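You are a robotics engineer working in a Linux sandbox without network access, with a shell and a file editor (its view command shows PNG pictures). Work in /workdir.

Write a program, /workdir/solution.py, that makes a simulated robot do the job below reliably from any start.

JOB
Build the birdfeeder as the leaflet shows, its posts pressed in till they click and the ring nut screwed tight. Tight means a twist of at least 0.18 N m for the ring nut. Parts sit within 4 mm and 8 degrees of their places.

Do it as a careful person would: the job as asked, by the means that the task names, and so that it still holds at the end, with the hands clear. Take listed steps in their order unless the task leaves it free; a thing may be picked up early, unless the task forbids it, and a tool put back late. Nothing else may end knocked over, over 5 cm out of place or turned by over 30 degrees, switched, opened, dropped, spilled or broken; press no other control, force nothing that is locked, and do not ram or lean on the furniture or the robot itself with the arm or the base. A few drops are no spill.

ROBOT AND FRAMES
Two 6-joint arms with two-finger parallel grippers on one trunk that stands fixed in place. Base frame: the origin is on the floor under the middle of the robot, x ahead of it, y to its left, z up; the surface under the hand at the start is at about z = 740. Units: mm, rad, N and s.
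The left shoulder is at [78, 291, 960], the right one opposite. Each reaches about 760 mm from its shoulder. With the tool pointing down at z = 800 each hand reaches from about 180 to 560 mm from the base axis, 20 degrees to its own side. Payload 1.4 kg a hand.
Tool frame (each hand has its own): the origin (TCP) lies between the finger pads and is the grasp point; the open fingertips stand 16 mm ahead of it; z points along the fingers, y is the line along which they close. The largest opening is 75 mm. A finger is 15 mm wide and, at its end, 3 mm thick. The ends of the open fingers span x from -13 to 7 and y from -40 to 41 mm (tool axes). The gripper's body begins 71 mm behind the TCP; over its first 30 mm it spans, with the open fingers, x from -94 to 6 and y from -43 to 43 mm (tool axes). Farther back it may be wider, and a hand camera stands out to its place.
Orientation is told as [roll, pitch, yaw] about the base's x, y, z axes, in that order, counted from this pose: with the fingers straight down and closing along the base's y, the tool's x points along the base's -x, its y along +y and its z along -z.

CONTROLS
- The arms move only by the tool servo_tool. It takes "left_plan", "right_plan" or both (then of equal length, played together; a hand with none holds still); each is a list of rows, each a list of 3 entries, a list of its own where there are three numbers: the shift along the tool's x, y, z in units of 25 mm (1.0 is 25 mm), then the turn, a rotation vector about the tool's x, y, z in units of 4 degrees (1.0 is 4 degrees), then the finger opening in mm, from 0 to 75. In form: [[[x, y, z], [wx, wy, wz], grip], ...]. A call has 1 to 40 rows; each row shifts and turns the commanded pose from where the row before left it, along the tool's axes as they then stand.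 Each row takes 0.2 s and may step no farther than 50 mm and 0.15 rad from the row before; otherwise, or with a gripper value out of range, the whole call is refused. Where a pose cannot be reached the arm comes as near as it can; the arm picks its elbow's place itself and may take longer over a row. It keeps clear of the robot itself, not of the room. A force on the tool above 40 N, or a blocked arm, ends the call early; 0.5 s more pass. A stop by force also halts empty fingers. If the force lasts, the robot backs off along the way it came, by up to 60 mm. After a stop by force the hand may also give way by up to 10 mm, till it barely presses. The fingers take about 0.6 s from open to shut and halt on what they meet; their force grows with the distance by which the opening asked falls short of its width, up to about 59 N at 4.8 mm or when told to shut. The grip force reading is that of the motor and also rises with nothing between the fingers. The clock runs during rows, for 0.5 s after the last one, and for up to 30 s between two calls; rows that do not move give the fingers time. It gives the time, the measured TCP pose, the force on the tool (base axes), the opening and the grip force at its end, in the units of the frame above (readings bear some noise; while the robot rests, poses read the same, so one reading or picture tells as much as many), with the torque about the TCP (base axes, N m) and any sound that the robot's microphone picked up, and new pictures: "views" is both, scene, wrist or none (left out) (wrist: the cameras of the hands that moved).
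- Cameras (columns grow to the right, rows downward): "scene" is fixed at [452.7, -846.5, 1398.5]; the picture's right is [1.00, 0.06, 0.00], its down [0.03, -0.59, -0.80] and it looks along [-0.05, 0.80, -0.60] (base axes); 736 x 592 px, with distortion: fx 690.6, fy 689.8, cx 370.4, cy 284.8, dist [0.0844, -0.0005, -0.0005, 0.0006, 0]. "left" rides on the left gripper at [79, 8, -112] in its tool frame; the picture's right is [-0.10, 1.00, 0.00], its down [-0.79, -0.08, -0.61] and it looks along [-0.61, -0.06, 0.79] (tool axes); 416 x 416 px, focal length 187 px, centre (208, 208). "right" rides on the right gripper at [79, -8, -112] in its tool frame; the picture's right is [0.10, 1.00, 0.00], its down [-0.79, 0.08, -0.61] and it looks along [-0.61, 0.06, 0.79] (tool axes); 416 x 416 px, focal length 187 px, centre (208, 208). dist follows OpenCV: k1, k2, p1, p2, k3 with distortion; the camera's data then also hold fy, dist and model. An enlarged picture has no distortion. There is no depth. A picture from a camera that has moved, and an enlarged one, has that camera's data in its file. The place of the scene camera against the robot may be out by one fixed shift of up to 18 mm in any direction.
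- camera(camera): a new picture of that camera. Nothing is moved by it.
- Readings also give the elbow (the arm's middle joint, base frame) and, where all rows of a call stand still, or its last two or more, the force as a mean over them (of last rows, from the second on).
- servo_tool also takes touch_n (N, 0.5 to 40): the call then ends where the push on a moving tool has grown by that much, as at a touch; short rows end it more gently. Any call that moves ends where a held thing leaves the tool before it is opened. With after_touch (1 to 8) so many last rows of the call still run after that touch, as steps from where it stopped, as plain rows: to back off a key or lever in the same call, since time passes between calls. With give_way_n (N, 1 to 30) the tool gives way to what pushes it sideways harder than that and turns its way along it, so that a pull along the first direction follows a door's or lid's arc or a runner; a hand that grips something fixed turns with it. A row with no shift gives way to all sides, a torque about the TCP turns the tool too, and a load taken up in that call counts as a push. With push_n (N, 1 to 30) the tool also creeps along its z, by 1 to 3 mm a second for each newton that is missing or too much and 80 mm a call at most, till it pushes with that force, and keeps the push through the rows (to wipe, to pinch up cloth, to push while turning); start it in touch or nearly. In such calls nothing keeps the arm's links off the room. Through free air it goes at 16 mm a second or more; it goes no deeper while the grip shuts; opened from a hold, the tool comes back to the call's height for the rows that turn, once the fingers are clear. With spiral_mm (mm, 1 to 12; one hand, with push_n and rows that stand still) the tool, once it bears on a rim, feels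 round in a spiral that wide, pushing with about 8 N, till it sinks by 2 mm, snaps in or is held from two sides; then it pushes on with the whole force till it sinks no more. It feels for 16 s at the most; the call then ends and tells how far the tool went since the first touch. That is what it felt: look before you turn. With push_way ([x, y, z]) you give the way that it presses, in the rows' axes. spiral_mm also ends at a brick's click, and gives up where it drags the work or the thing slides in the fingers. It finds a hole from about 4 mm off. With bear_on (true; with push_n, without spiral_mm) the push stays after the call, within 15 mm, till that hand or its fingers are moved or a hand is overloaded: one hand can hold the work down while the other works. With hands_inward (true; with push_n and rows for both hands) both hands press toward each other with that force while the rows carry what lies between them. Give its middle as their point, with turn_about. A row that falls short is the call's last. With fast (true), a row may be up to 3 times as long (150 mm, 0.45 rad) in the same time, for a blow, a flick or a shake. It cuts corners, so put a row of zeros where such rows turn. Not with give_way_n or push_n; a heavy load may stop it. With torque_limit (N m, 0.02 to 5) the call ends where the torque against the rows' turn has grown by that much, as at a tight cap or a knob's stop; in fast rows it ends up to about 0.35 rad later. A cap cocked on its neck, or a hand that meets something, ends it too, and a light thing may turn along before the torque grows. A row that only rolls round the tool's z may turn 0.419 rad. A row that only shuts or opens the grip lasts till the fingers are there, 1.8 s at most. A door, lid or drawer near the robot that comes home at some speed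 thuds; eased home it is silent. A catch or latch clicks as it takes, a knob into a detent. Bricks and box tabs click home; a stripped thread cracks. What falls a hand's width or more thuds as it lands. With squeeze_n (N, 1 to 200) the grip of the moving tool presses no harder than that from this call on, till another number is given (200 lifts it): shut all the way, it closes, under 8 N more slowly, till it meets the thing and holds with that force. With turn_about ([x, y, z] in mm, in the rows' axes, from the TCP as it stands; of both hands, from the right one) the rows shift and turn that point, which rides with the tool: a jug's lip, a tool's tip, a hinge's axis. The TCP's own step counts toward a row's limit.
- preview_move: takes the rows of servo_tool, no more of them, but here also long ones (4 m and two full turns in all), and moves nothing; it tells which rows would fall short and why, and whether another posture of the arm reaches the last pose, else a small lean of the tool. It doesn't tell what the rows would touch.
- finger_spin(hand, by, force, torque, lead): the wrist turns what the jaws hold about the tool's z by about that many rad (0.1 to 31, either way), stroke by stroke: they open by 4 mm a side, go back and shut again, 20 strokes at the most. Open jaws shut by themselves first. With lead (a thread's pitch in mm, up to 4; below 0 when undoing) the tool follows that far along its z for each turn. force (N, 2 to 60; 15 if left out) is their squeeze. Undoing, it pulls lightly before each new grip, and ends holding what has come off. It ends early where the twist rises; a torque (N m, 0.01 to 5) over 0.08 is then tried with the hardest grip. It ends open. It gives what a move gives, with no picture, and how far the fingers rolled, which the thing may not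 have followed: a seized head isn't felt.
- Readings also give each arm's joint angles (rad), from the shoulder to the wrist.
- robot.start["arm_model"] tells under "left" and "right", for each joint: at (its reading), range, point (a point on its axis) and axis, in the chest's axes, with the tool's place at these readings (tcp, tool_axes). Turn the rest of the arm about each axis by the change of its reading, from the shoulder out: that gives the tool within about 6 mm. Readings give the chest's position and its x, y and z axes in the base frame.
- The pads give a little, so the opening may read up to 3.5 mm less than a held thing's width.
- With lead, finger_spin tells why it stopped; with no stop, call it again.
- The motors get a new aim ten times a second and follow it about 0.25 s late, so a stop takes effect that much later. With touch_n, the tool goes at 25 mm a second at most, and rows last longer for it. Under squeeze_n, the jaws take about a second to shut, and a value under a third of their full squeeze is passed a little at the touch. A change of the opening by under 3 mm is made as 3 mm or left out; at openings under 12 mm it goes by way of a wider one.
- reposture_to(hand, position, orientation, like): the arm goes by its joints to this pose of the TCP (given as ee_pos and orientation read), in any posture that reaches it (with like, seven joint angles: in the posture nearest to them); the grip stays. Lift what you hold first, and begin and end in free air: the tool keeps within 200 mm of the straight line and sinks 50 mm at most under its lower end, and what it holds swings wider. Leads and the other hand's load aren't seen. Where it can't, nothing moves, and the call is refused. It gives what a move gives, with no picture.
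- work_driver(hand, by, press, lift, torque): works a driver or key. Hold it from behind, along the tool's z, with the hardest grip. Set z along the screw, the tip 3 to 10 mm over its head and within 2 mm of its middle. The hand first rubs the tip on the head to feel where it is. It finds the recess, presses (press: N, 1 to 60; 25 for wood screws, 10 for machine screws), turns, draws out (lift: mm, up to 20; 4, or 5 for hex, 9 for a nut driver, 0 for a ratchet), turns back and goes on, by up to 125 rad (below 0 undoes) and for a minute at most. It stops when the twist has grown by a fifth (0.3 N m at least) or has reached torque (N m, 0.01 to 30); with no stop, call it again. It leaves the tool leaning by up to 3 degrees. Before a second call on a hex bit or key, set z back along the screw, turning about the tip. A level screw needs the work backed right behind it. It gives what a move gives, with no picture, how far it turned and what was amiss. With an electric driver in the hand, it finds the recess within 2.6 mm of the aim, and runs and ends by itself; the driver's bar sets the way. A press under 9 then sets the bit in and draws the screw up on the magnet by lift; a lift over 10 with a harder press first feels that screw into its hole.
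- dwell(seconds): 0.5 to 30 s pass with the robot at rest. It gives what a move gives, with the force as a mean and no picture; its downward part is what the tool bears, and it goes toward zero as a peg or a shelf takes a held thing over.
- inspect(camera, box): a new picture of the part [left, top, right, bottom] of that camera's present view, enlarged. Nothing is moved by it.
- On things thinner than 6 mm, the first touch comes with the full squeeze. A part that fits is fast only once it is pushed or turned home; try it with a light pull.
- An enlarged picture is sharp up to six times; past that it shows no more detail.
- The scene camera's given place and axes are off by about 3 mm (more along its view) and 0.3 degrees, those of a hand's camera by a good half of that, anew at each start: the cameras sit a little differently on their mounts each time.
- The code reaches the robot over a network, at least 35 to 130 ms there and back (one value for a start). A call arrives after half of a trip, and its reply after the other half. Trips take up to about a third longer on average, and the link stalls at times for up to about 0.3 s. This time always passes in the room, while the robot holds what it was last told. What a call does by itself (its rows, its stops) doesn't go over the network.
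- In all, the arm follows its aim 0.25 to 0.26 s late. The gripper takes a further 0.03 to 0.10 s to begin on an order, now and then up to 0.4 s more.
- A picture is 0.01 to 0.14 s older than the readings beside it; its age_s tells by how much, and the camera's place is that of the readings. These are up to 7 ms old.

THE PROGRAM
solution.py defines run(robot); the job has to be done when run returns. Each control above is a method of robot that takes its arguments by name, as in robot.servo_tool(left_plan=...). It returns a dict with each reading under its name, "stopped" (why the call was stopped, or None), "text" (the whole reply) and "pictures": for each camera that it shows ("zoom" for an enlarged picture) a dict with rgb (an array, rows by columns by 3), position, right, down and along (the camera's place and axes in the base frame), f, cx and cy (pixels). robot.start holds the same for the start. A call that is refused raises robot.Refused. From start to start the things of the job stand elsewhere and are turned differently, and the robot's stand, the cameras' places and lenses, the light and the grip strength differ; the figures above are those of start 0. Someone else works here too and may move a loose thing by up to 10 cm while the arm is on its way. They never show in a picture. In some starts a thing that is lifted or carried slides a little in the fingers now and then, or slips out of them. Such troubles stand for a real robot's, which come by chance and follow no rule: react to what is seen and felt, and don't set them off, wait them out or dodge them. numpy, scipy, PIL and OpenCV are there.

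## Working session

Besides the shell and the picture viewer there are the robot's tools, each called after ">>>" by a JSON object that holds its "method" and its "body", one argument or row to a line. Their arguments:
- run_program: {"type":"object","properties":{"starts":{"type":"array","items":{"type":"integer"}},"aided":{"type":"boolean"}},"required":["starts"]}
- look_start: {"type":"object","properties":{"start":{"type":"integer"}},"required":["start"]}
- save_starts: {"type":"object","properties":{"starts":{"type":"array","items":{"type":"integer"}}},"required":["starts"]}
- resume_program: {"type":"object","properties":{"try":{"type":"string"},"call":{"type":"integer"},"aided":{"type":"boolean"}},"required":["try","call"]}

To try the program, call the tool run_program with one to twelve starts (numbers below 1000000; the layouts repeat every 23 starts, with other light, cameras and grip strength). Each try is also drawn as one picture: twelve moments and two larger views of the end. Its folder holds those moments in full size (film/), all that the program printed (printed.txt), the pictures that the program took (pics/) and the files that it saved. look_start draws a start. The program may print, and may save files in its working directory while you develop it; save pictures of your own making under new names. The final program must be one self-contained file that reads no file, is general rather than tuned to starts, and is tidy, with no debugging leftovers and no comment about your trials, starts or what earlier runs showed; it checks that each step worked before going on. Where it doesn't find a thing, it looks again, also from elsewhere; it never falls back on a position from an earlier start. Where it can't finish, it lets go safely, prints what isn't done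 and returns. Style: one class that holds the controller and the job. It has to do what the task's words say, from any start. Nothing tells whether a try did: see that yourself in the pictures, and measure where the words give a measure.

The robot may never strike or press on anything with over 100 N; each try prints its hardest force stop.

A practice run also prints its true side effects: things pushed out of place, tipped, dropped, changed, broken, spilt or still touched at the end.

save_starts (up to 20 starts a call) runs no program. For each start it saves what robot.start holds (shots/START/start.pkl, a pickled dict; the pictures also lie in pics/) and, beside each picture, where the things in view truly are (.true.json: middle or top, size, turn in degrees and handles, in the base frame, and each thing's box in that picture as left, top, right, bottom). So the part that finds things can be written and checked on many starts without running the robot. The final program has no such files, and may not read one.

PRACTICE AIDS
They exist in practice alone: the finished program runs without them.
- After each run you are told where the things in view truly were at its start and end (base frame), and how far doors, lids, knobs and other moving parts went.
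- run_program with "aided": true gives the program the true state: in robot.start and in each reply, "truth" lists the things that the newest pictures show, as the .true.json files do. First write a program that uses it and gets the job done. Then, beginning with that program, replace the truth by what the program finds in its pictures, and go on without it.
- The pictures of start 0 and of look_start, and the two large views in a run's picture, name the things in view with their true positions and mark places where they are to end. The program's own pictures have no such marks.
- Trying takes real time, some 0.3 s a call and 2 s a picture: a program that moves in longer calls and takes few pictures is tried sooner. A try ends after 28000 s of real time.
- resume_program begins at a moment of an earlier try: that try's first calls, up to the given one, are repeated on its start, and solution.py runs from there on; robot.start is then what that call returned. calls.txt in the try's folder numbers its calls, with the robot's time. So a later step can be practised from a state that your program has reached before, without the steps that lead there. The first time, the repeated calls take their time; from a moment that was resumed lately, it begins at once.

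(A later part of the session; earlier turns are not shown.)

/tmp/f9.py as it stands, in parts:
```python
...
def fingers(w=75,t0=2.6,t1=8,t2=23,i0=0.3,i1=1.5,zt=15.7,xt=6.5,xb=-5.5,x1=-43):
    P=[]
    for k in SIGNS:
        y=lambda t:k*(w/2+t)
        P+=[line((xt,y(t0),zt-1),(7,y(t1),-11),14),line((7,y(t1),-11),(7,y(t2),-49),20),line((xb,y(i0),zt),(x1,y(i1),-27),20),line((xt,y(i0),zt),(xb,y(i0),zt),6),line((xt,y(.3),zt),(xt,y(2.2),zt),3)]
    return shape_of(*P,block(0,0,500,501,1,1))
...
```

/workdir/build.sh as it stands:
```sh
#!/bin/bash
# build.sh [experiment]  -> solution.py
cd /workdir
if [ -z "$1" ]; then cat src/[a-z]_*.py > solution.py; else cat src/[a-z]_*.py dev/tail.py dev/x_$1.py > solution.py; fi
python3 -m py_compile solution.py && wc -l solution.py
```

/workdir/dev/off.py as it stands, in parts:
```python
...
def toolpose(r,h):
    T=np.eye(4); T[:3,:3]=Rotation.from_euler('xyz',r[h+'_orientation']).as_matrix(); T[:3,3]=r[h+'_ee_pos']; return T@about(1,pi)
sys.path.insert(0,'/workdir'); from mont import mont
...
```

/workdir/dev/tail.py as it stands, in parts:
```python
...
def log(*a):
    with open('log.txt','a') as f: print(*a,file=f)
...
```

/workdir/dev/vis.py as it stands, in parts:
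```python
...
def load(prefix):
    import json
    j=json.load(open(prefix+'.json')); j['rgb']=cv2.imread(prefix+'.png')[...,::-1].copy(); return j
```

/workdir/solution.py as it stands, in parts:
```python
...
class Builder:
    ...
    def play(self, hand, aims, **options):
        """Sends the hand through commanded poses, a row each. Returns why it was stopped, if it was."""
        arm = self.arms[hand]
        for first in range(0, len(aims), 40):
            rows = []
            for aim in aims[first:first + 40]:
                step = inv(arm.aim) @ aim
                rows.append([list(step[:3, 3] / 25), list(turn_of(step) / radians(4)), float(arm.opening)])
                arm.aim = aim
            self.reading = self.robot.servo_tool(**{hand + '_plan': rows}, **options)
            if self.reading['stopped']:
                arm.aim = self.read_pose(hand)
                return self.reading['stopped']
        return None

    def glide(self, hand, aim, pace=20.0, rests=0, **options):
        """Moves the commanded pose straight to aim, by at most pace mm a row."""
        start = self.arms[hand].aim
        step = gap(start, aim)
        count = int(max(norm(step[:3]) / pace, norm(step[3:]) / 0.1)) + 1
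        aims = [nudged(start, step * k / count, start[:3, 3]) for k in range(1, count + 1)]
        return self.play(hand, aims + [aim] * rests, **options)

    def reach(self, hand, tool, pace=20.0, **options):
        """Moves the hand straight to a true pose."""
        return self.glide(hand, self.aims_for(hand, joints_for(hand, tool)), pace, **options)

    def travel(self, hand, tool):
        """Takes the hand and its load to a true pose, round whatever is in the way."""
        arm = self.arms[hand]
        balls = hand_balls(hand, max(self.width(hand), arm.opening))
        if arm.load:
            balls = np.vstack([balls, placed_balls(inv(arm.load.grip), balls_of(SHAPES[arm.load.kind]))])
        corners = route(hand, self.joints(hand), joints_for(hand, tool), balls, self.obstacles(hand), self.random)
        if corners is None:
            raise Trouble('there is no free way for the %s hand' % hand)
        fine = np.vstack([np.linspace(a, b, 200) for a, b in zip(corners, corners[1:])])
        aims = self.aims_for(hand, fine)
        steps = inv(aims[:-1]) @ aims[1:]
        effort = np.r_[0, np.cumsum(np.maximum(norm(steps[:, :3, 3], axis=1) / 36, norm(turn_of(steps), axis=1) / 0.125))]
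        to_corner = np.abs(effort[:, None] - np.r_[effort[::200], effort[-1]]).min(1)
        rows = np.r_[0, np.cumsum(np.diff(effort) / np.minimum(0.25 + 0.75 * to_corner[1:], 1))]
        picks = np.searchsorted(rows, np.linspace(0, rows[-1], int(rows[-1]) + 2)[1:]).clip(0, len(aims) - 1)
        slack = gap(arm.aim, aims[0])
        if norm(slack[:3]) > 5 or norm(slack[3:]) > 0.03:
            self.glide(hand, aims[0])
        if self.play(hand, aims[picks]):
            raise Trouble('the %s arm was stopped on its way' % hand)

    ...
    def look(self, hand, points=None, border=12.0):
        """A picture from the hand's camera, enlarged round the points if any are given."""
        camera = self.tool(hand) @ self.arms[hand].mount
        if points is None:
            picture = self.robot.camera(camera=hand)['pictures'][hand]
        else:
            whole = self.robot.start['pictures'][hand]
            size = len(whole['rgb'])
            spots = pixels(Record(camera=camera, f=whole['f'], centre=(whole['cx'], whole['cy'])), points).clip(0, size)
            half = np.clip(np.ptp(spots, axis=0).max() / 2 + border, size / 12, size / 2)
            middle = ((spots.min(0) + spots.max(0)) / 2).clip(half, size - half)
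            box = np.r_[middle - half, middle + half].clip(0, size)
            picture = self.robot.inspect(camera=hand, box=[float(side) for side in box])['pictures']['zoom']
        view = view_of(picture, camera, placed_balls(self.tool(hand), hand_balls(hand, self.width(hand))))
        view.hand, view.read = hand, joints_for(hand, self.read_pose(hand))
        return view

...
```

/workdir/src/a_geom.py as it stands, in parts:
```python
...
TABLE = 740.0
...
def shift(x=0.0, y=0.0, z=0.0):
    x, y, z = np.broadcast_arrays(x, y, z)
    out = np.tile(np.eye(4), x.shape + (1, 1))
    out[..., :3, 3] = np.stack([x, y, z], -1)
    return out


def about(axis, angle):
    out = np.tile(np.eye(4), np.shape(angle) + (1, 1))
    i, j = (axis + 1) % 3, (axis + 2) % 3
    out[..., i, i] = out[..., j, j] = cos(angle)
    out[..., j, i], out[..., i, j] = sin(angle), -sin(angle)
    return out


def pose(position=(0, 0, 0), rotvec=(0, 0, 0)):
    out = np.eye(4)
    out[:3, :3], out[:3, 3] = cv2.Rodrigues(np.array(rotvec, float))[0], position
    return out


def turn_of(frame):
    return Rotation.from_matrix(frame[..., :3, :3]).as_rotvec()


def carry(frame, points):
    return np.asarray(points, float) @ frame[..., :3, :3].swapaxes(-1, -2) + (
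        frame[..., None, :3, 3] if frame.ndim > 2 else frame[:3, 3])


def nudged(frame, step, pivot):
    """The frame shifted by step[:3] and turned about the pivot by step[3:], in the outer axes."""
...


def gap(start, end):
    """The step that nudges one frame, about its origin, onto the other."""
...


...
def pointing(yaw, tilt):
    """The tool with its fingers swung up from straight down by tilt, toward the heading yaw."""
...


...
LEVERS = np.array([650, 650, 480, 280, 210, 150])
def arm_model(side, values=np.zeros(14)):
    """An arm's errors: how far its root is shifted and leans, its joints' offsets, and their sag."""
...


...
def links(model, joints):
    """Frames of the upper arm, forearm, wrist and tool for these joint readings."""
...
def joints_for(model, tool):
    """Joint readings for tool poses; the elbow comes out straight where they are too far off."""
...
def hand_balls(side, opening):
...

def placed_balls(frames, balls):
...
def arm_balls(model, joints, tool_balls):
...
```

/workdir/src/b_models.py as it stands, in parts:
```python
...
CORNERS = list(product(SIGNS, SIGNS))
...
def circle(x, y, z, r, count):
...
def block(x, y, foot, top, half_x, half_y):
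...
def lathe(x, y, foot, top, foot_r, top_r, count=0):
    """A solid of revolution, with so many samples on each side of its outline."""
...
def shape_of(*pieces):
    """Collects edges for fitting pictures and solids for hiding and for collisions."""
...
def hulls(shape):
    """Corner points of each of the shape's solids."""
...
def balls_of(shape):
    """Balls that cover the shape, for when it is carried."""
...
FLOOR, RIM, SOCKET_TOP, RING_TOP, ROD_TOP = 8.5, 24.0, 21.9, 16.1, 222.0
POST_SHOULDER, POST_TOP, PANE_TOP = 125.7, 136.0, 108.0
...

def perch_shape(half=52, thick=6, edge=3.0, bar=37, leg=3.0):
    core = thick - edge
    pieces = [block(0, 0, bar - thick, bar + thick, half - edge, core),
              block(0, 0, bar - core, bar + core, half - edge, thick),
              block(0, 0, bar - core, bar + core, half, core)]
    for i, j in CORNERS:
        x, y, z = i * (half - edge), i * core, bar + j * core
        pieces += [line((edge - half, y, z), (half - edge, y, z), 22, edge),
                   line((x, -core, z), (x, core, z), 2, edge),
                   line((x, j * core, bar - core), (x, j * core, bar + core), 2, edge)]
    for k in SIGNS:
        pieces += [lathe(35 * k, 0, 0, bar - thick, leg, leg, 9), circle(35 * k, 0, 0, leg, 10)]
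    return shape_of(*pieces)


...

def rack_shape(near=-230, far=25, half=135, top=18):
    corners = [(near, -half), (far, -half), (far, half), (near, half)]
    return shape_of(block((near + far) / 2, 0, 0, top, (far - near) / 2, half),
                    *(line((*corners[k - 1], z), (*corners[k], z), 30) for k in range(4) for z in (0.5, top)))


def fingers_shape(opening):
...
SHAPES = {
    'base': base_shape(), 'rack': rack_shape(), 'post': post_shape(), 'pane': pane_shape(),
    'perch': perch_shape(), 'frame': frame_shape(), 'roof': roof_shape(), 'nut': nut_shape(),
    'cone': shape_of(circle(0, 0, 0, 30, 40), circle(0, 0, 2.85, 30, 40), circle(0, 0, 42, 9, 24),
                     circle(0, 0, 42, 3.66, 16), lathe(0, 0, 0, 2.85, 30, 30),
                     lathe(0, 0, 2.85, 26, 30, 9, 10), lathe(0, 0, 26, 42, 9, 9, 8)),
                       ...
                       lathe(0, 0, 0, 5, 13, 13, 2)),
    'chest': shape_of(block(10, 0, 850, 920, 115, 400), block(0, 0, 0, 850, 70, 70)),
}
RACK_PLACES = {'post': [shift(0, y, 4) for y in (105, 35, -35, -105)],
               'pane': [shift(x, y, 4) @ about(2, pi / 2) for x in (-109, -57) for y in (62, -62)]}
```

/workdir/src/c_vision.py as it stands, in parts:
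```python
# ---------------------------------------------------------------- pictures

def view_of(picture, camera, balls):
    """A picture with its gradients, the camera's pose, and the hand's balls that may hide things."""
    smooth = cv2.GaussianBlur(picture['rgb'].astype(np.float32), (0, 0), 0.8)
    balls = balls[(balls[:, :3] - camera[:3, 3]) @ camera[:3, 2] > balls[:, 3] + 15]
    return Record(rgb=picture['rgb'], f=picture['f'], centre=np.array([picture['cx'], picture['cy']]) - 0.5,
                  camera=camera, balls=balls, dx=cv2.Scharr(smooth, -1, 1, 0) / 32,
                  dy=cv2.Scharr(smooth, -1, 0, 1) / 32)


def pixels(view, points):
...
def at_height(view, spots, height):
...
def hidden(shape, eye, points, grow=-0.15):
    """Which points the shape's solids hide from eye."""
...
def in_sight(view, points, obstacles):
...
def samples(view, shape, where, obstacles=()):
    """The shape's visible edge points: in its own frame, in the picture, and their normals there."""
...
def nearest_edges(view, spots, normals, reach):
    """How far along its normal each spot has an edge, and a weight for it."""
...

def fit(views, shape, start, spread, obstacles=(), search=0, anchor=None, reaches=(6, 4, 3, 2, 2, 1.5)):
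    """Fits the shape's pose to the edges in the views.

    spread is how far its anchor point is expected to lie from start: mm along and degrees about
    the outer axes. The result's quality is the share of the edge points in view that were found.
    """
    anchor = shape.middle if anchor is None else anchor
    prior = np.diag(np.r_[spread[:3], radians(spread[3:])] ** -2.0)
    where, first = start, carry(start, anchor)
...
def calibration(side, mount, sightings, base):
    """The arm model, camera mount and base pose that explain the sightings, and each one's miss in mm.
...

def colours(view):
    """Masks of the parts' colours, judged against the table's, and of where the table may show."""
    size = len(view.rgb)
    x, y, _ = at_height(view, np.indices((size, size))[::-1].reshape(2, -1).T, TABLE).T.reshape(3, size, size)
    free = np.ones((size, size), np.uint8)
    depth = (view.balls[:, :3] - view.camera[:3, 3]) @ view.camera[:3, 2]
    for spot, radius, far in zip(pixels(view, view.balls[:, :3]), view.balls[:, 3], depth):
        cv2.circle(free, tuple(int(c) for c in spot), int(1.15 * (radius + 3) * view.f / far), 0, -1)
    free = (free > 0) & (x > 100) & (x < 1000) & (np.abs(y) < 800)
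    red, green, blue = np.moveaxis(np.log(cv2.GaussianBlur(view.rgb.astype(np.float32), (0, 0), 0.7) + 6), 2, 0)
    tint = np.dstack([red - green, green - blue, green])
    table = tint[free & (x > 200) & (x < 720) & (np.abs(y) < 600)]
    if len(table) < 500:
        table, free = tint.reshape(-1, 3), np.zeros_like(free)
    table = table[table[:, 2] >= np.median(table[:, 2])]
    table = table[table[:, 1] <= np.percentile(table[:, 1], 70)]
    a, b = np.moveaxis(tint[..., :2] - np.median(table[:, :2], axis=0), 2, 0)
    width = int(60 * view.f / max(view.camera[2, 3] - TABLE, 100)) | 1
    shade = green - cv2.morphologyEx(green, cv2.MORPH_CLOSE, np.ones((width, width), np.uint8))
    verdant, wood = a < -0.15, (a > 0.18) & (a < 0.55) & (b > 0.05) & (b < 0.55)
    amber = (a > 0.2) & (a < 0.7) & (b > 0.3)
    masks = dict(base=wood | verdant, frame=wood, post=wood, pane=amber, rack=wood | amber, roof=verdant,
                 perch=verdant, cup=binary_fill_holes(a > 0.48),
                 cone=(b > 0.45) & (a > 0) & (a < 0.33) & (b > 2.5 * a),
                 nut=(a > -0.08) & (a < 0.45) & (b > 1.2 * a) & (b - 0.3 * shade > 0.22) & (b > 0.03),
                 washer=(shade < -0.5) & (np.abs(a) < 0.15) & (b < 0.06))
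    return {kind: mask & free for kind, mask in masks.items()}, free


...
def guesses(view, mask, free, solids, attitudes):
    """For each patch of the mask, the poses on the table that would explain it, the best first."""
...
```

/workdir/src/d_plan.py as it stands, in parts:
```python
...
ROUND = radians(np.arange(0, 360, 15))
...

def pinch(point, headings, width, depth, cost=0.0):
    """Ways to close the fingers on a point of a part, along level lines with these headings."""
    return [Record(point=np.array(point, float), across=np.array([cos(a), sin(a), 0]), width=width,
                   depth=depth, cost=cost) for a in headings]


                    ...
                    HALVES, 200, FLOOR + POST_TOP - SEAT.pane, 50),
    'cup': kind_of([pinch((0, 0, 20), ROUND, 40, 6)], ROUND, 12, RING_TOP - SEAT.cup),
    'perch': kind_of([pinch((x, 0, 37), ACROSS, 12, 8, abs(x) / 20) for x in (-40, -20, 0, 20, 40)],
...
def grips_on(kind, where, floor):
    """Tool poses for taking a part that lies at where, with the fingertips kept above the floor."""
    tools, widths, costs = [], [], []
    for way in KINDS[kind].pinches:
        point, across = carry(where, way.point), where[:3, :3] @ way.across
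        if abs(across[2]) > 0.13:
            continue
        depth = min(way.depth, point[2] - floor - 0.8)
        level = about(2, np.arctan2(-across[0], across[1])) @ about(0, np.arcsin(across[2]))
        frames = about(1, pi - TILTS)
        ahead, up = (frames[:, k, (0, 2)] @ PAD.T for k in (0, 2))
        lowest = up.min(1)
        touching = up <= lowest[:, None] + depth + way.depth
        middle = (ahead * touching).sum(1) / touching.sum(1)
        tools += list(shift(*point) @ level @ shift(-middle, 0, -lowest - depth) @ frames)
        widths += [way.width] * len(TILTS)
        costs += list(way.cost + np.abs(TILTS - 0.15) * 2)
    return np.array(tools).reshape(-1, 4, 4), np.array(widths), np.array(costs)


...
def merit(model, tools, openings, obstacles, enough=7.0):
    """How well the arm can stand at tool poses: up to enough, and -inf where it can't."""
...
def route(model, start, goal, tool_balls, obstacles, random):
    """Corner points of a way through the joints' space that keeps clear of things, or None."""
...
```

View /tmp/m.png

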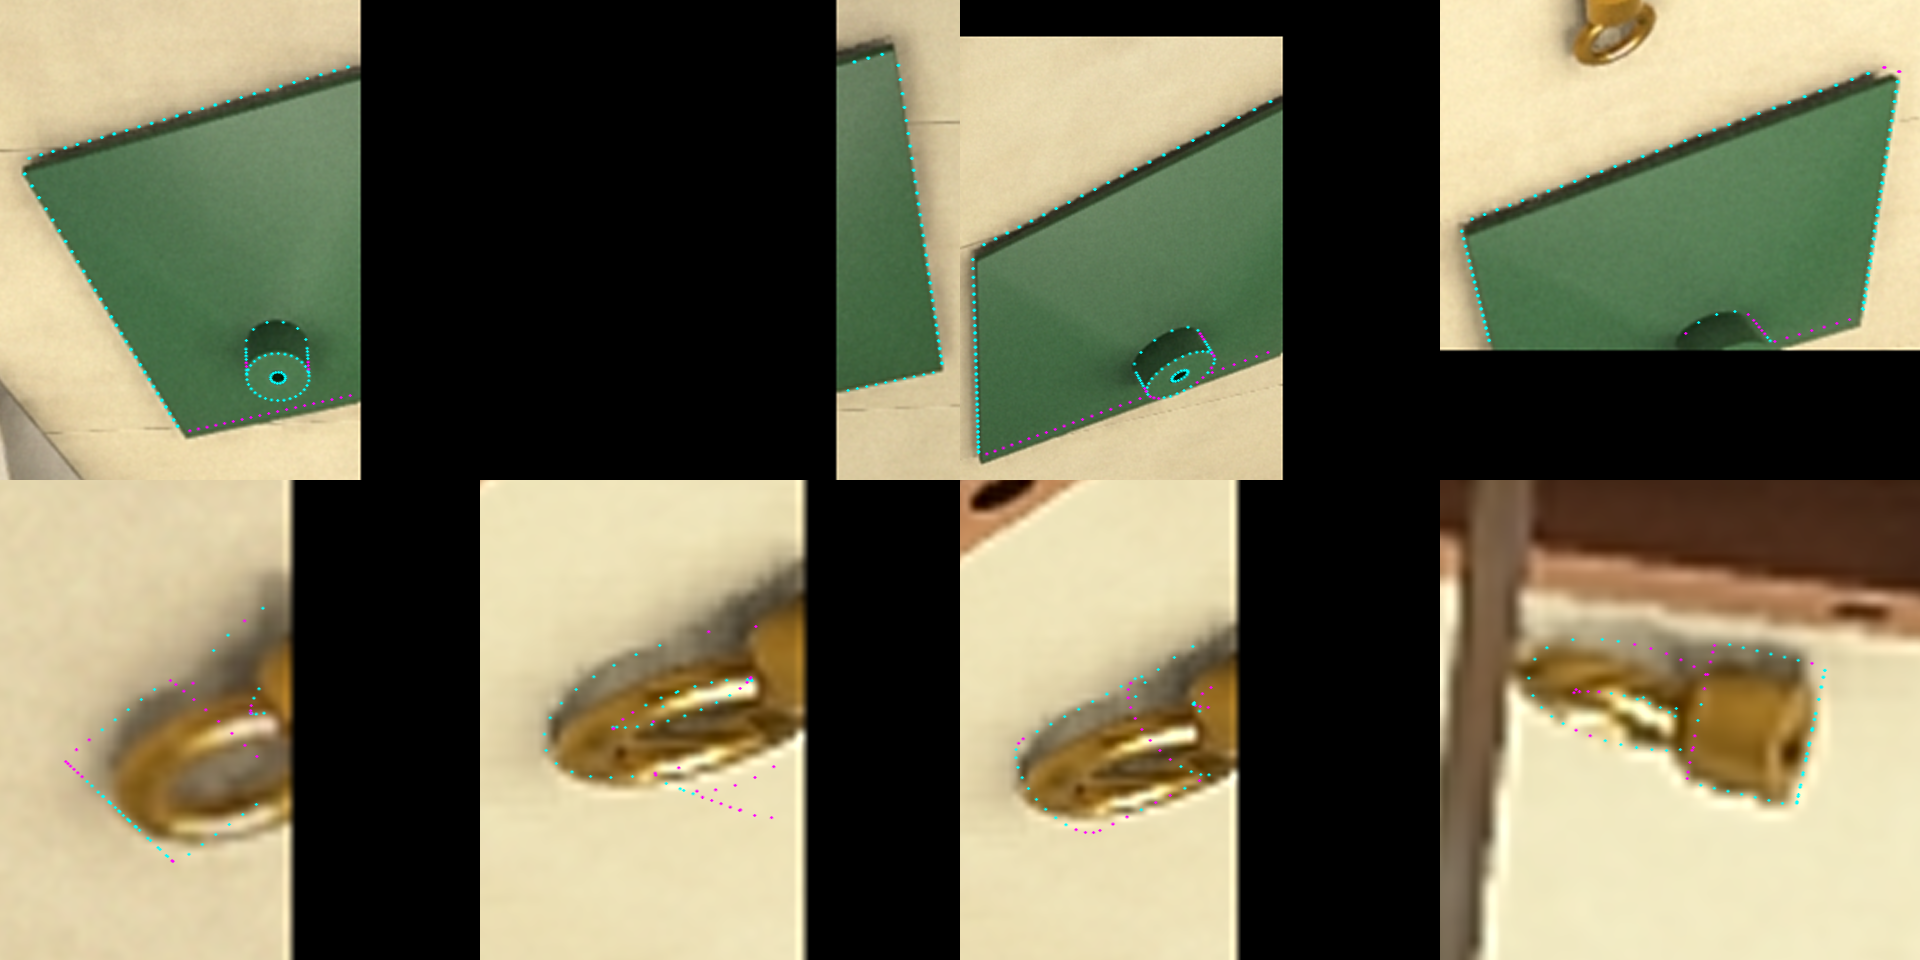

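```bash
cd /workdir && ls runs runs/009_start11 runs/007_* | head -60; python3 - <<'E'
import pickle
L=pickle.load(open('/workdir/runs/009_start11/log.pkl','rb'))
print(type(L),len(L)); x=L[5] if isinstance(L,list) else L; print(str(x)[:900])
E
head -30 runs/009_start11/calls.txt | cut -c1-200; cat runs/010_start0/log.txt | head -30
```

```text
runs:
002_start1
003_start1
004_start4
005_start1
006_start1
007_start1
007_start2
007_start6
008_start11
009_start11
010_start0

runs/007_start1:
calls.txt
film
film.png
log.pkl
pics
printed.txt
solution.py

runs/007_start2:
calls.txt
film
film.png
log.pkl
pics
printed.txt
solution.py

runs/007_start6:
calls.txt
film
film.png
log.pkl
pics
printed.txt
solution.py

runs/009_start11:
calls.txt
film
film.png
log.pkl
log.txt
pics
printed.txt
solution.py
<class 'list'> 47
{'cam': 'scene', 'pic': {'position': array([ 236.8,  957.6, 1171. ]), 'right': array([-0.9866, -0.1631,  0.    ]), 'down': array([-0.0593,  0.359 , -0.9315]), 'along': array([ 0.1519, -0.919 , -0.3638]), 'f': 1185.4, 'cx': 349.3, 'cy': 482.5, 'age_s': 0.128, 'rgb': array([[[110, 106, 107],
        [112, 109, 111],
        [111, 108, 110],
        ...,
        [234, 240, 245],
        [235, 241, 246],
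        [233, 240, 245]],

       [[115, 111, 112],
        [111, 109, 110],
        [112, 110, 110],
        ...,
        [236, 242, 246],
        [235, 242, 246],
        [234, 241, 245]],

       [[116, 113, 114],
        [113, 110, 111],
        [114, 109, 110],
        ...,
        [236, 241, 246],
        [234, 241, 246],
        [232, 239, 244]],

       ...,

       [[ 81,  73,  63],
        [ 84,  77,  67],
        [ 81,  74,  65],
        ...,
        [ 71,  69,  71],
        [ 73,
1 2.6 s servo_tool
2 4.6 s servo_tool
3 4.7 s inspect
4 6.7 s servo_tool
5 6.8 s inspect
6 6.9 s inspect
7 8.2 s servo_tool
8 12.6 s servo_tool
9 12.7 s inspect
10 15.1 s servo_tool
11 15.2 s inspect
12 15.3 s inspect
13 18.9 s servo_tool
14 22.9 s servo_tool
15 23.0 s inspect
16 25.1 s servo_tool
17 25.2 s inspect
18 25.3 s inspect
19 28.5 s servo_tool
20 30.5 s servo_tool
21 30.6 s camera
22 30.7 s inspect
23 32.5 s servo_tool
24 32.6 s camera
25 32.7 s inspect
26 34.5 s servo_tool
27 34.6 s camera
28 34.8 s inspect
29 36.6 s servo_tool
30 36.7 s camera
left 6.5 [ 0.1  -0.2   0.2  -0.19 -0.21  0.21]
left 11.5 [-2.2   2.1  -0.2   0.06  0.41 -0.07]
left 14.8 [-0.7   0.6  -0.5  -0.07  0.19 -0.11]
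left 17.1 [ 1.8   0.8   1.6   0.17 -0.33  0.02]
57
left 20.0 -48/20/0 [-2.27 -0.2   0.31  0.14  0.27  0.48]
left 21.7 -48/35/0 [-1.64  0.01  0.43  0.04  0.29  0.56]
left 24.1 -8/35/0 [-0.58 -0.6  -1.48  0.11  0.09 -0.57]
left 26.1 -28/50/0 [-1.34  1.32 -1.38  0.11  0.05  0.49]
left 28.7 -68/49/0 [0.05 0.48 0.04 0.19 0.08 0.46]
left 30.5 -88/50/0 [ 0.42 -0.46  1.04 -0.19 -0.01  0.47]
left 36.2 31/5/0 [ 0.73 -0.1   3.91 -0.38 -0.36 -0.17]
left 38.8 31/50/0 [-0.35 -0.02 -1.78  0.11  0.52 -0.09]
right 44.7 [ 0.8  -0.2   0.8   0.08 -0.19 -0.05]
right 49.8 [-2.8  -1.3   0.8  -0.17  0.42  0.02]
right 53.1 [-0.2  -0.9  -0.7   0.14  0.61  0.3 ]
right 55.4 [ 0.5  -0.6   0.5  -0.33 -0.36  0.3 ]
43
right 58.0 26/35/0 [-0.76 -0.81  1.64 -0.09  0.07  0.45]
right 60.0 26/50/0 [-1.77  0.83  1.31  0.2   0.34  0.13]
right 62.4 66/35/0 [ 0.56 -0.44  1.5   0.09 -0.24 -0.29]
right 64.4 86/50/0 [ 0.61 -1.07  0.15 -0.4  -0.31 -0.32]
right 66.2 66/50/0 [-1.03 -0.03 -0.55  0.1   0.48  0.41]
right 68.0 46/50/0 [-1.93  0.01 -1.35 -0.19  0.44  0.35]
right 70.2 66/20/0 [-0.66  0.64  1.08  0.07 -0.56 -0.1 ]
right 73.0 106/50/0 [-0.1  -0.73 -0.95 -0.36  0.08 -0.23]
```

```bash
cd /workdir && python3 - <<'E'
s=open('src/b_models.py').read()
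s=s.replace('near=-230, far=25','near=-233, far=26').replace("edge=3.0, bar=37","edge=5.0, bar=37")
s=s.replace("""    'chest': shape_of(block(10, 0, 850, 920, 115, 400), block(0, 0, 0, 850, 70, 70)),
}""","""}
CHEST = shape_of(block(10, 0, 850, 920, 115, 400), block(0, 0, 0, 850, 70, 70))
UNSEEN = {'base': shape_of(block(560, 0, TABLE, TABLE + ROD_TOP, 280, 280)),
          'rack': shape_of(block(550, 0, TABLE, TABLE + POST_TOP, 300, 700))}""")
s+='''

COUNTS = {'base': 1, 'rack': 1, 'roof': 1, 'frame': 1, 'cone': 1, 'cup': 2, 'perch': 4, 'washer': 1, 'nut': 1}
SOLIDS = {kind: hulls(shape) for kind, shape in SHAPES.items()}
SOLIDS['perch'] = SOLIDS['perch'][:3]
SOLIDS['rack'] += [carry(place, hull) for kind in RACK_PLACES for place in RACK_PLACES[kind] for hull in SOLIDS[kind]]


def yaws(span, pitch):
    return about(2, radians(np.arange(0, span, pitch)))


def attitudes(kind):
    """The ways in which a loose thing may rest on the table."""
    if kind == 'nut':
        rests = [shift(z=10) @ about(0, pi / 2) @ about(2, roll) @ shift(z=-18) for roll in (-0.6, 0, 0.6)]
        rests.append(shift(z=13) @ about(0, 1.4) @ about(2, pi / 2) @ shift(z=-18))
        return np.vstack([yaws(360, 15) @ rest for rest in rests] + [yaws(180, 30)])
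    if kind == 'perch':
        return np.vstack([yaws(180, 10), yaws(360, 10) @ shift(z=6) @ about(0, 1.48) @ shift(z=-37)])
    if kind == 'rack':
        return about(2, radians(np.arange(-30, 31, 6)))
    return yaws(90, 9) if kind in ('base', 'roof', 'frame') else np.eye(4)[None]
'''
open('src/b_models.py','w').write(s)

s=open('src/c_vision.py').read()
a=s.index('def colours'); b=s.index('    width = int(60')
s=s[:a]+'''def tints(view):
    """Per pixel: the logarithms of red over green, green over blue, and green; and whether the table may show."""
    size = len(view.rgb)
    x, y, _ = at_height(view, np.indices((size, size))[::-1].reshape(2, -1).T, TABLE).T.reshape(3, size, size)
    free = np.ones((size, size), np.uint8)
    depth = (view.balls[:, :3] - view.camera[:3, 3]) @ view.camera[:3, 2]
    for spot, radius, far in zip(pixels(view, view.balls[:, :3]), view.balls[:, 3], depth):
        cv2.circle(free, tuple(int(c) for c in spot), int(1.15 * (radius + 3) * view.f / far), 0, -1)
    red, green, blue = np.moveaxis(np.log(cv2.GaussianBlur(view.rgb.astype(np.float32), (0, 0), 0.7) + 6), 2, 0)
    return np.dstack([red - green, green - blue, green]), (free > 0) & (x > 100) & (x < 950) & (np.abs(y) < 750)


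def table_tint(view):
    tint, free = tints(view)
    table = tint[free]
    table = table[table[:, 2] >= np.median(table[:, 2])]
    return np.median(table[table[:, 1] <= np.percentile(table[:, 1], 70), :2], axis=0)


def colours(view, table):
    """Masks of the parts' colours, judged against the table's tint, and of where the table may show."""
    tint, free = tints(view)
    a, b, green = np.moveaxis(tint - (*table, 0), 2, 0)
'''+s[b:]
s=s.replace("masks = dict(base=wood | verdant,","masks = dict(base=wood | verdant | amber,")
open('src/c_vision.py','w').write(s)

s=open('src/d_plan.py').read()
s=s.replace('''def pinch(point, headings, width, depth, cost=0.0):
    """Ways to close the fingers on a point of a part, along level lines with these headings."""
    return [Record(point=np.array(point, float), across=np.array([cos(a), sin(a), 0]), width=width,
                   depth=depth, cost=cost) for a in headings]
''','''def pinch(point, headings, width, depth, cost=0.0, lean=0.0):
    """Ways to close the fingers on a point of a part, along lines with these headings."""
    return [Record(point=np.array(point, float), width=width, depth=depth, cost=cost,
                   across=np.array([cos(a) * cos(lean), sin(a) * cos(lean), sin(lean)])) for a in headings]
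''')
s=s.replace("""[pinch((0, 0, 20), ROUND, 40, 6)], ROUND, 12,""","""[pinch((18.6 * cos(a), 18.6 * sin(a), 20.5), [a], 2, 5, 0, -0.124) + pinch(
        (18.6 * cos(a), 18.6 * sin(a), 20.5), [a + pi], 2, 5, 0, 0.124) for a in ROUND], ROUND, 200,""")
s=s.replace("if abs(across[2]) > 0.13:","if abs(across[2]) > 0.65:")
open('src/d_plan.py','w').write(s)
E
cat > src/e_class.py <<'E'
# ---------------------------------------------------------------- the job

class Builder:
    """Moves the arms, keeps track of the parts and builds the feeder. A step that fails raises RuntimeError."""

    def __init__(self, robot):
        self.robot, self.reading = robot, robot.start
        self.random = np.random.default_rng(0)
        self.things, self.arms = [], []
        for name, side in (('left', 1), ('right', -1)):
            arm = Record(name=name, side=side, plain=arm_model(side), model=arm_model(side), opening=75.0,
                         load=None, parked=False, table=None)
            picture, arm.aim = robot.start['pictures'][name], self.read_pose(arm)
            axes = Rotation.from_matrix(np.array([picture[key] for key in ('right', 'down', 'along')]).T)
            arm.mount = inv(arm.aim) @ pose(picture['position'], axes.as_rotvec())
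            self.arms.append(arm)

    # ------------------------------------------------------------ where things are

    def read_pose(self, arm):
        turn = Rotation.from_euler('xyz', self.reading[arm.name + '_orientation'])
        return pose(self.reading[arm.name + '_ee_pos'], turn.as_rotvec()) @ about(1, pi)

    def joints(self, arm):
        return joints_for(arm.plain, self.read_pose(arm))

    def tool(self, arm):
        return links(arm.model, self.joints(arm))[3]

    def width(self, arm):
        return self.reading[arm.name + '_width']

    def other(self, arm):
        return self.arms[arm is self.arms[0]]

    def all_of(self, kind):
        return [thing for thing in self.things if thing.kind == kind]

    @property
    def base(self):
        return self.all_of('base')[0]

    def missing(self):
        return [kind for kind, count in COUNTS.items() if len(self.all_of(kind)) < count]

    def add(self, kind, where):
        self.things.append(Record(kind=kind, pose=where, seat=None, grip=None))

    def forget(self, thing):
        self.things = [other for other in self.things if other is not thing]

    def move_base(self, where):
        self.base.pose = where
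        for thing in self.things:
            if thing.seat is not None:
                thing.pose = where @ thing.seat

    def standing(self, *without):
        """The things that stand about, as (shape, pose)."""
        return [(SHAPES[thing.kind], thing.pose) for thing in self.things
                if thing.grip is None and not any(thing is other for other in without)]

    def obstacles(self, arm=None, *without):
        """What the arms must keep clear of; for one arm, the other arm too."""
        shapes = [CHEST] + [shape for kind, shape in UNSEEN.items() if not self.all_of(kind)]
        if arm:
            coarse = np.array([(-20, 0, -10, 40), (-44, 0, -70, 65), (-44, 0, -150, 40), (60, 0, -121, 45)], float)
            balls = arm_balls(self.other(arm).model, self.joints(self.other(arm)), coarse)
            shapes.append(shape_of(*(lathe(x, y, z - r, z + r, r, r) for x, y, z, r in balls)))
        return self.standing(*without) + [(shape, np.eye(4)) for shape in shapes]

    # ------------------------------------------------------------ moving

    def play(self, arm, aims, **options):
        """Sends the hand through commanded poses, a row each. Returns why it was stopped, if it was."""
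        arm.parked = False
        for first in range(0, len(aims), 40):
            rows = []
            for aim in aims[first:first + 40]:
                step = inv(arm.aim) @ aim
                rows.append([list(step[:3, 3] / 25), list(turn_of(step) / radians(4)), float(arm.opening)])
                arm.aim = aim
            self.reading = self.robot.servo_tool(**{arm.name + '_plan': rows}, **options)
            if self.reading['stopped']:
                arm.aim = self.read_pose(arm)
                return self.reading['stopped']
        return None

    def glide(self, arm, aim, pace=20.0, rests=0, **options):
        """Moves the commanded pose straight to aim, by at most pace mm a row."""
        start = arm.aim
        step = gap(start, aim)
        count = int(max(norm(step[:3]) / pace, norm(step[3:]) / 0.1)) + 1
        aims = [nudged(start, step * k / count, start[:3, 3]) for k in range(1, count + 1)]
        return self.play(arm, aims + [aim] * rests, **options)

    def aim_for(self, arm, tool):
        return links(arm.plain, joints_for(arm.model, tool))[3]

    def reach(self, arm, tool, pace=20.0, **options):
        """Moves the hand straight to a true pose."""
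        return self.glide(arm, self.aim_for(arm, tool), pace, **options)

    def settle(self, arm, tool, point, tolerance, pace=20.0):
        """Moves the hand straight to a true pose and makes up for its lag, till the point in it is in place."""
        wanted = joints_for(arm.model, tool)
        for _ in range(5):
            if norm(carry(self.tool(arm), point) - carry(tool, point)) < tolerance:
                break
            joints = joints_for(arm.plain, arm.aim) + wanted - self.joints(arm)
            if self.glide(arm, links(arm.plain, joints)[3], pace):
                raise RuntimeError('the %s hand met something' % arm.name)

    def travel(self, arm, tool):
        """Takes the hand and its load to a true pose, round whatever is in the way."""
        balls = hand_balls(arm.side, max(self.width(arm), arm.opening))
        if arm.load:
            balls = np.vstack([balls, placed_balls(inv(arm.load.grip), balls_of(SHAPES[arm.load.kind]))])
        corners = route(arm.model, self.joints(arm), joints_for(arm.model, tool), balls,
                        self.obstacles(arm), self.random)
        if corners is None:
            raise RuntimeError('there is no free way for the %s hand' % arm.name)
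        aims = links(arm.plain, np.vstack([np.linspace(a, b, 200) for a, b in zip(corners, corners[1:])]))[3]
        steps = inv(aims[:-1]) @ aims[1:]
        effort = np.maximum(norm(steps[:, :3, 3], axis=1) / 36, norm(turn_of(steps), axis=1) / 0.125)
        effort = np.r_[0, np.cumsum(effort)]
        to_corner = np.abs(effort[:, None] - np.r_[effort[::200], effort[-1]]).min(1)
        rows = np.r_[0, np.cumsum(np.diff(effort) / np.minimum(0.25 + 0.75 * to_corner[1:], 1))]
        picks = np.searchsorted(rows, np.linspace(0, rows[-1], int(rows[-1]) + 2)[1:]).clip(0, len(aims) - 1)
        slack = gap(arm.aim, aims[0])
        if norm(slack[:3]) > 8 or norm(slack[3:]) > 0.02:
            self.glide(arm, aims[0])
        if self.play(arm, aims[picks]):
            raise RuntimeError('the %s arm was stopped on its way' % arm.name)

    def set_fingers(self, arm, opening, squeeze=200):
        arm.opening = opening
        self.play(arm, [arm.aim], squeeze_n=squeeze)

    def park(self, arm):
        if not arm.parked:
            self.travel(arm, shift(250, 440 * arm.side, 1030) @ pointing(0.4 * arm.side, 0.25))
            arm.parked = True

    # ------------------------------------------------------------ looking

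    def look(self, arm, points=None):
        """A picture from the hand's camera, enlarged round the points if any are given."""
        tool = self.tool(arm)
        if points is None:
            picture = self.robot.camera(camera=arm.name)['pictures'][arm.name]
        else:
            spots = pixels(self.lens(arm), points).clip(0, PICTURE)
            half = np.clip(np.ptp(spots, axis=0).max() / 2 + 4, PICTURE / 12, PICTURE / 2)
            middle = ((spots.min(0) + spots.max(0)) / 2).clip(half, PICTURE - half)
            box = np.r_[middle - half, middle + half].clip(0, PICTURE)
            picture = self.robot.inspect(camera=arm.name, box=[float(side) for side in box])['pictures']['zoom']
        return view_of(picture, tool @ arm.mount, placed_balls(tool, hand_balls(arm.side, self.width(arm))))

    def lens(self, arm):
        whole = self.robot.start['pictures'][arm.name]
        return Record(camera=self.tool(arm) @ arm.mount, f=whole['f'], centre=(whole['cx'], whole['cy']))

    def look_at(self, arm, kind, where, margin):
        corners = carry(where, np.vstack(hulls(SHAPES[kind])[:5 if kind == 'base' else None]))
        if kind == 'base':
            corners = carry(where, [(115 * i, 115 * j, 12) for i, j in CORNERS])
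        return self.look(arm, np.vstack([corners + (margin * i, margin * j, 0) for i, j in CORNERS]))

    def gazes(self, arm, point, distances, tilts=range(-10, 40, 15)):
        """Free poses from which the hand's camera has the point above the fingertips, the nearest first."""
        azimuth = np.arctan2(point[1] - 300 * arm.side, point[0] - 60)
        heading, tilt, far = np.array(list(product(radians(range(-60, 61, 20)), radians(tilts), distances))).T
        seen = arm.mount[:3, 3] + np.outer(far, (-0.24, 0, 0.97))
        tools = shift(*point) @ pointing(azimuth + heading, tilt) @ shift(*-seen.T)
        eyes = (tools @ arm.mount)[:, :3, 3]
        screens = [(shape, where) for shape, where in self.standing() if shape.high[2] > 100 > len(shape.blocks) * 20]
        good = (merit(arm.model, tools, 75, self.obstacles(arm), 25) > 20) & (tools[:, 2, 3] > TABLE + 100)
        for shape, where in screens:
            good &= ~hidden(shape, carry(inv(where), point), carry(inv(where), eyes), 12)
        tools = tools[good]
        return tools[np.argsort(norm((joints_for(arm.model, tools) - self.joints(arm)) * LEVERS, axis=1))]

    def patches(self, view, table, kind):
        """Guesses at things of this kind in the view, apart from the things that are known."""
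        masks, free = colours(view, table)
        known = np.zeros(free.shape, np.uint8)
        for shape, where in self.standing():
            for corners in hulls(shape):
                spots = pixels(view, carry(where, corners)).clip(-2000, 2000)
                cv2.fillConvexPoly(known, cv2.convexHull(np.int32(spots)), 1)
        known = cv2.dilate(known, np.ones((int(view.f / 45) | 1,) * 2, np.uint8)) > 0
        return guesses(view, masks[kind] & ~known, free & ~known, SOLIDS[kind], attitudes(kind))

    def identify(self, arm, kind, rough):
        """Looks closely at a guess. Returns the fit if such a thing truly is there."""
        view = self.look_at(arm, kind, rough, 15)
        patches = self.patches(view, arm.table, kind)
        if not patches:
            return None
        starts = [option.pose for option in patches[0][:4 if kind == 'nut' else 2]]
        if kind == 'base':
            starts = starts[0] @ yaws(360, 90)
        tilt = {'nut': 10, 'base': 3}.get(kind, 1.5)
        best = max((fit([view], SHAPES[kind], start, (12, 12, 10 if kind == 'base' else 3, tilt, tilt, 8),
                        self.standing(), 14, reaches=FAR) for start in starts), key=lambda r: r.count * r.quality)
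        best.view, best.score = view, patches[0][0].score
        return best if best.score > 0.3 and best.quality > 0.62 and best.count > 30 else None

    def scan(self, arm, kinds):
        """Adds the things of these kinds that the hand's camera can make out from where it is."""
        view = self.look(arm)
        arm.table = table_tint(view)
        for kind in kinds:
            for options in self.patches(view, arm.table, kind)[:COUNTS[kind] + 1]:
                x, y, _ = carry(options[0].pose, SHAPES[kind].middle)
                if kind in self.missing() and options[0].score > 0.25 and 150 < x < 800 and abs(y) < 650:
                    found = self.identify(arm, kind, options[0].pose)
                    if found:
                        self.add(kind, found.pose)
                        for part, places in RACK_PLACES.items() if kind == 'rack' else ():
                            for place in places:
                                self.add(part, found.pose @ place)
        return view

    def search(self, kinds, near=(400, 0)):
        """Looks over the table, beginning near a place, till no thing of these kinds is missing."""
        spots = [np.array([x, y, TABLE]) for x in (240, 400, 560, 700) for y in range(-525, 526, 150)]
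        for variety in (1, 30):
            unseen = list(spots)
            while unseen and set(kinds) & set(self.missing()):
                unseen.sort(key=lambda spot: norm(spot[:2] - near))
                spot = unseen.pop(0)
                arm = self.arms[int(spot[1] < 0)]
                self.park(self.other(arm))
                tools = self.gazes(arm, spot, (270, 320, 380, 450))[:variety]
                if len(tools):
                    self.set_fingers(arm, 75)
                    self.travel(arm, self.random.choice(tools))
                    view = self.scan(arm, [kind for kind in self.missing() if kind in kinds])
                    unseen = [spot for spot in unseen if norm(spot - view.camera[:3, 3]) > 450 or not in_sight(
                        view, spot + [(70 * i, 70 * j, 40) for i, j in CORNERS], self.standing()).all()]
        return not set(kinds) & set(self.missing())

    # ------------------------------------------------------------ calibrating

    def calibrate_mount(self, arm):
        """Finds the camera's true place on the hand from its view of the fingers."""
        tool = self.tool(arm)
        view = self.look(arm, carry(tool, [(7, -48, 16), (7, 48, 16), (7, 0, -30)]))
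        view.camera, view.balls = arm.mount, view.balls[:0]
        found = fit([view], fingers_shape(self.width(arm)), np.eye(4), (3, 3, 3, 0.15, 0.15, 0.15),
                    search=14, anchor=np.zeros(3))
        if found.quality > 0.6:
            arm.mount = inv(found.pose) @ arm.mount
        return found.quality > 0.6

    def calibrate(self, arm):
        """Finds how the arm truly stands against its readings, from views of the base."""
        self.park(self.other(arm))
        sightings, tried, mount = [], [self.joints(arm)], arm.mount
        while len(sightings) < 8:
            tools = self.gazes(arm, carry(self.base.pose, (0, 0, 20)), (250, 300, 360), range(-10, 60, 15))
            if len(tried) > 24 or not len(tools):
                raise RuntimeError('the base cannot be seen well')
            joints = joints_for(arm.model, tools)
            novelty = norm((joints[:, None] - tried) * (1, 1, 1, 1, 1, 0.5), axis=2).min(1)
            choice = (novelty - np.linspace(0, 0.3, len(tools))).argmax() if sightings else 0
            self.travel(arm, tools[choice])
            tried.append(joints[choice])
            view = self.look_at(arm, 'base', self.base.pose, 15)
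            found = fit([view], SHAPES['base'], self.base.pose, (20, 20, 20, 4, 4, 4), self.standing(self.base),
                        40, reaches=FAR)
            if found.quality < 0.7 or found.count < 250:
                if found.quality < 0.5:
                    self.refind(self.base, arm)
                continue
            sightings.append((self.joints(arm), inv(view.camera) @ found.pose))
            solution = calibration(arm.side, mount, sightings, self.base.pose)
            if solution[3].max() > 2.2:
                sightings = sightings[-1:]
                solution = calibration(arm.side, mount, sightings, self.base.pose)
            arm.model, arm.mount = solution[:2]
            self.move_base(solution[2])

    def refind(self, thing, arm):
        """Looks for a thing that isn't where it was."""
        self.forget(thing)
        self.scan(arm, [thing.kind])
        if not self.search([thing.kind], thing.pose[:2, 3]):
            raise RuntimeError('the %s cannot be found' % thing.kind)

    def survey(self):
        for arm in self.arms:
            self.park(arm)
            self.calibrate_mount(arm)
        if not self.search(['base', 'rack']):
            raise RuntimeError('the base and the rack cannot be found')
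        for arm in self.arms:
            self.calibrate(arm)
        self.things = [self.base]
        self.search(COUNTS)
E
python3 - <<'E'
s=open('/workdir/src/c_vision.py').read()
s=s.replace("def view_of(","PICTURE = 416\nNEAR, FAR = (6, 4, 3, 2, 2, 1.5), (12, 8, 6, 4, 3, 2, 2, 1.5)\n\n\ndef view_of(",1).replace("reaches=(6, 4, 3, 2, 2, 1.5)):","reaches=NEAR):")
open('/workdir/src/c_vision.py','w').write(s)
E
cat > dev/tail.py <<'E'

# ================= dev =================
import pickle, time, os, traceback, sys
np.set_printoptions(precision=2,suppress=True,linewidth=170)
DEV=Record(b=None,proxy=None,views=[],moves=[])
def log(*a):
    with open('log.txt','a') as f: print('[%d %.0fs]'%(DEV.proxy.n,DEV.b.reading['t']) if DEV.b else '',*a,file=f)
def draw(v,items,scale=1,obstacles=()):
    im=cv2.resize(v.rgb[...,::-1],None,fx=scale,fy=scale,interpolation=cv2.INTER_CUBIC)
    for sh,T in items:
        P,uv,n=samples(v,sh,T,obstacles)
        if not len(P): continue
        d,w=nearest_edges(v,uv,n,2)
        for p,dd,ww in zip((uv+0.5)*scale-0.5,d,w):
            cv2.circle(im,tuple(np.round(p*16).astype(int).tolist()),14,(255,255,0) if abs(dd)<1.2 and ww>0.2 else (255,0,255),-1,cv2.LINE_AA,4)
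    return im
def ty(T):
    z=T[:3,2]; y=T[:3,1]; yaw=np.arctan2(-y[0],y[1]); return '%d/%d/%d'%(np.degrees(yaw),np.degrees(np.arctan2(z[0]*cos(yaw)+z[1]*sin(yaw),-z[2])),np.degrees(np.arcsin(y[2])))
def g6(a,b): 
    g=gap(a,b); return np.r_[g[:3],np.degrees(g[3:])]
def p6(T): return np.r_[T[:3,3],np.degrees(turn_of(T))].round(1)
class Proxy:
    def __init__(s,robot,n=0): s._r=robot; s.n=n; s.start=robot.start; s.Refused=robot.Refused; s.truth=robot.start.get('truth')
    def __getattr__(s,name):
        f=getattr(s._r,name)
        def call(**k):
            s.n+=1; r=f(**k)
            if r.get('truth'): s.truth=r['truth']
            if name not in('inspect','camera'):
                extra=[l for l in r['text'].split('\n') if l.split(':')[0].strip() not in r and l.strip()]
                snd={k2:v for k2,v in r.items() if not k2.startswith(('left','right','chest','t','pictures')) and v}
                if snd or extra: log('   reply',snd,extra)
                DEV.moves.append(dict(n=s.n,name=name,k=k,aims=[a.aim for a in DEV.b.arms],r={a:b for a,b in r.items() if a not in('pictures','text','truth')}))
            return r
        return call
_fit=fit
def fit(views,shape,start,spread,obstacles=(),*a,**k):
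    r=_fit(views,shape,start,spread,obstacles,*a,**k); kind=([n for n,s in SHAPES.items() if s is shape]+['other'])[0]; who=sys._getframe(1).f_code.co_name
    if who not in('<genexpr>','<listcomp>'):
        log('  fit',who,kind,'q%.2f'%r.quality,r.count,g6(start,r.pose)); keep(views[0],kind,shape,r,obstacles,who)
    return r
def keep(v,kind,shape,r,obstacles,who):
    os.makedirs('v',exist_ok=True); name='v/%04d_%s_%s'%(DEV.proxy.n,who,kind)
    cv2.imwrite(name+'.jpg',draw(v,[(shape,r.pose)],1,obstacles))
    pickle.dump(dict(png=cv2.imencode('.png',v.rgb)[1],f=v.f,centre=v.centre,camera=v.camera,balls=v.balls,pose=r.pose,quality=r.quality,count=r.count,kind=kind,things=[(t.kind,t.pose) for t in DEV.b.things if t.grip is None]),open(name+'.pkl','wb'))
def checkpoint(tag=''):
    b=DEV.b; os.makedirs('state',exist_ok=True); log('CHECKPOINT',tag)
    pickle.dump(({k:v for k,v in b.__dict__.items() if k not in('robot','reading')},{k:v for k,v in b.reading.items() if k!='pictures'},DEV.proxy.start),open('state/%d.pkl'%DEV.proxy.n,'wb'))
    pickle.dump(DEV.moves,open('moves.pkl','wb'))
def begin(robot):
    DEV.proxy=Proxy(robot)
    if robot.start['t']>0.01:
        folder,n=open('/workdir/resume.txt').read().split(); state,reading,start=pickle.load(open('/workdir/runs/%s/state/%s.pkl'%(folder,n),'rb'))
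        b=Builder.__new__(Builder); b.__dict__.update(state); b.robot=DEV.proxy; b.reading={**reading,**{k:v for k,v in robot.start.items() if k in reading}}; DEV.proxy.start=start; DEV.proxy.n=int(n); DEV.b=b
        log('resumed',folder,n,reading['t'],[g6(pose(reading[a.name+'_ee_pos']),pose(b.reading[a.name+'_ee_pos']))[:3] for a in b.arms])
        return b,True
    DEV.b=Builder(DEV.proxy); return DEV.b,False
def wrap(name,after=None):
    f=getattr(Builder,name)
    def g(self,*a,**k):
        log(name,*[getattr(x,'name',None) or getattr(x,'kind',None) or (x if isinstance(x,(str,int,float,list)) else p6(x) if getattr(x,'shape',0)==(4,4) else '') for x in a])
        try: r=f(self,*a,**k)
        except RuntimeError as e: log(name,'RAISED',e); raise
        if after: after(self,r,*a)
        return r
    setattr(Builder,name,g)
_identify=Builder.identify
def identify(self,arm,kind,rough):
    got=[]; global fit; f=fit
    def spy(*a,**k): r=_fit(*a,**k); got.append((r,a[0][0])); return r
    fit=spy
    try: r=_identify(self,arm,kind,rough)
    finally: fit=f
    if got:
        x,v=max(got,key=lambda g:g[0].count*g[0].quality); keep(v,kind,SHAPES[kind],x,self.standing(),'id')
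        log('  identify',kind,'OK' if r else 'no','s%.2f q%.2f'%(x.score,x.quality),x.count,p6(x.pose))
    else: log('  identify',kind,'nothing',p6(rough))
    return r
Builder.identify=identify
for name in ('scan','search','calibrate','refind'): wrap(name)
E
cat > dev/x_survey.py <<'E'
def run(robot):
    b,resumed=begin(robot)
    try:
        b.survey(); checkpoint('survey')
        for t in b.things: log(t.kind,p6(t.pose))
        print('missing',b.missing())
    except Exception: log(traceback.format_exc()); print('EXC')
E
./build.sh survey
```

```text
1230 solution.py
```

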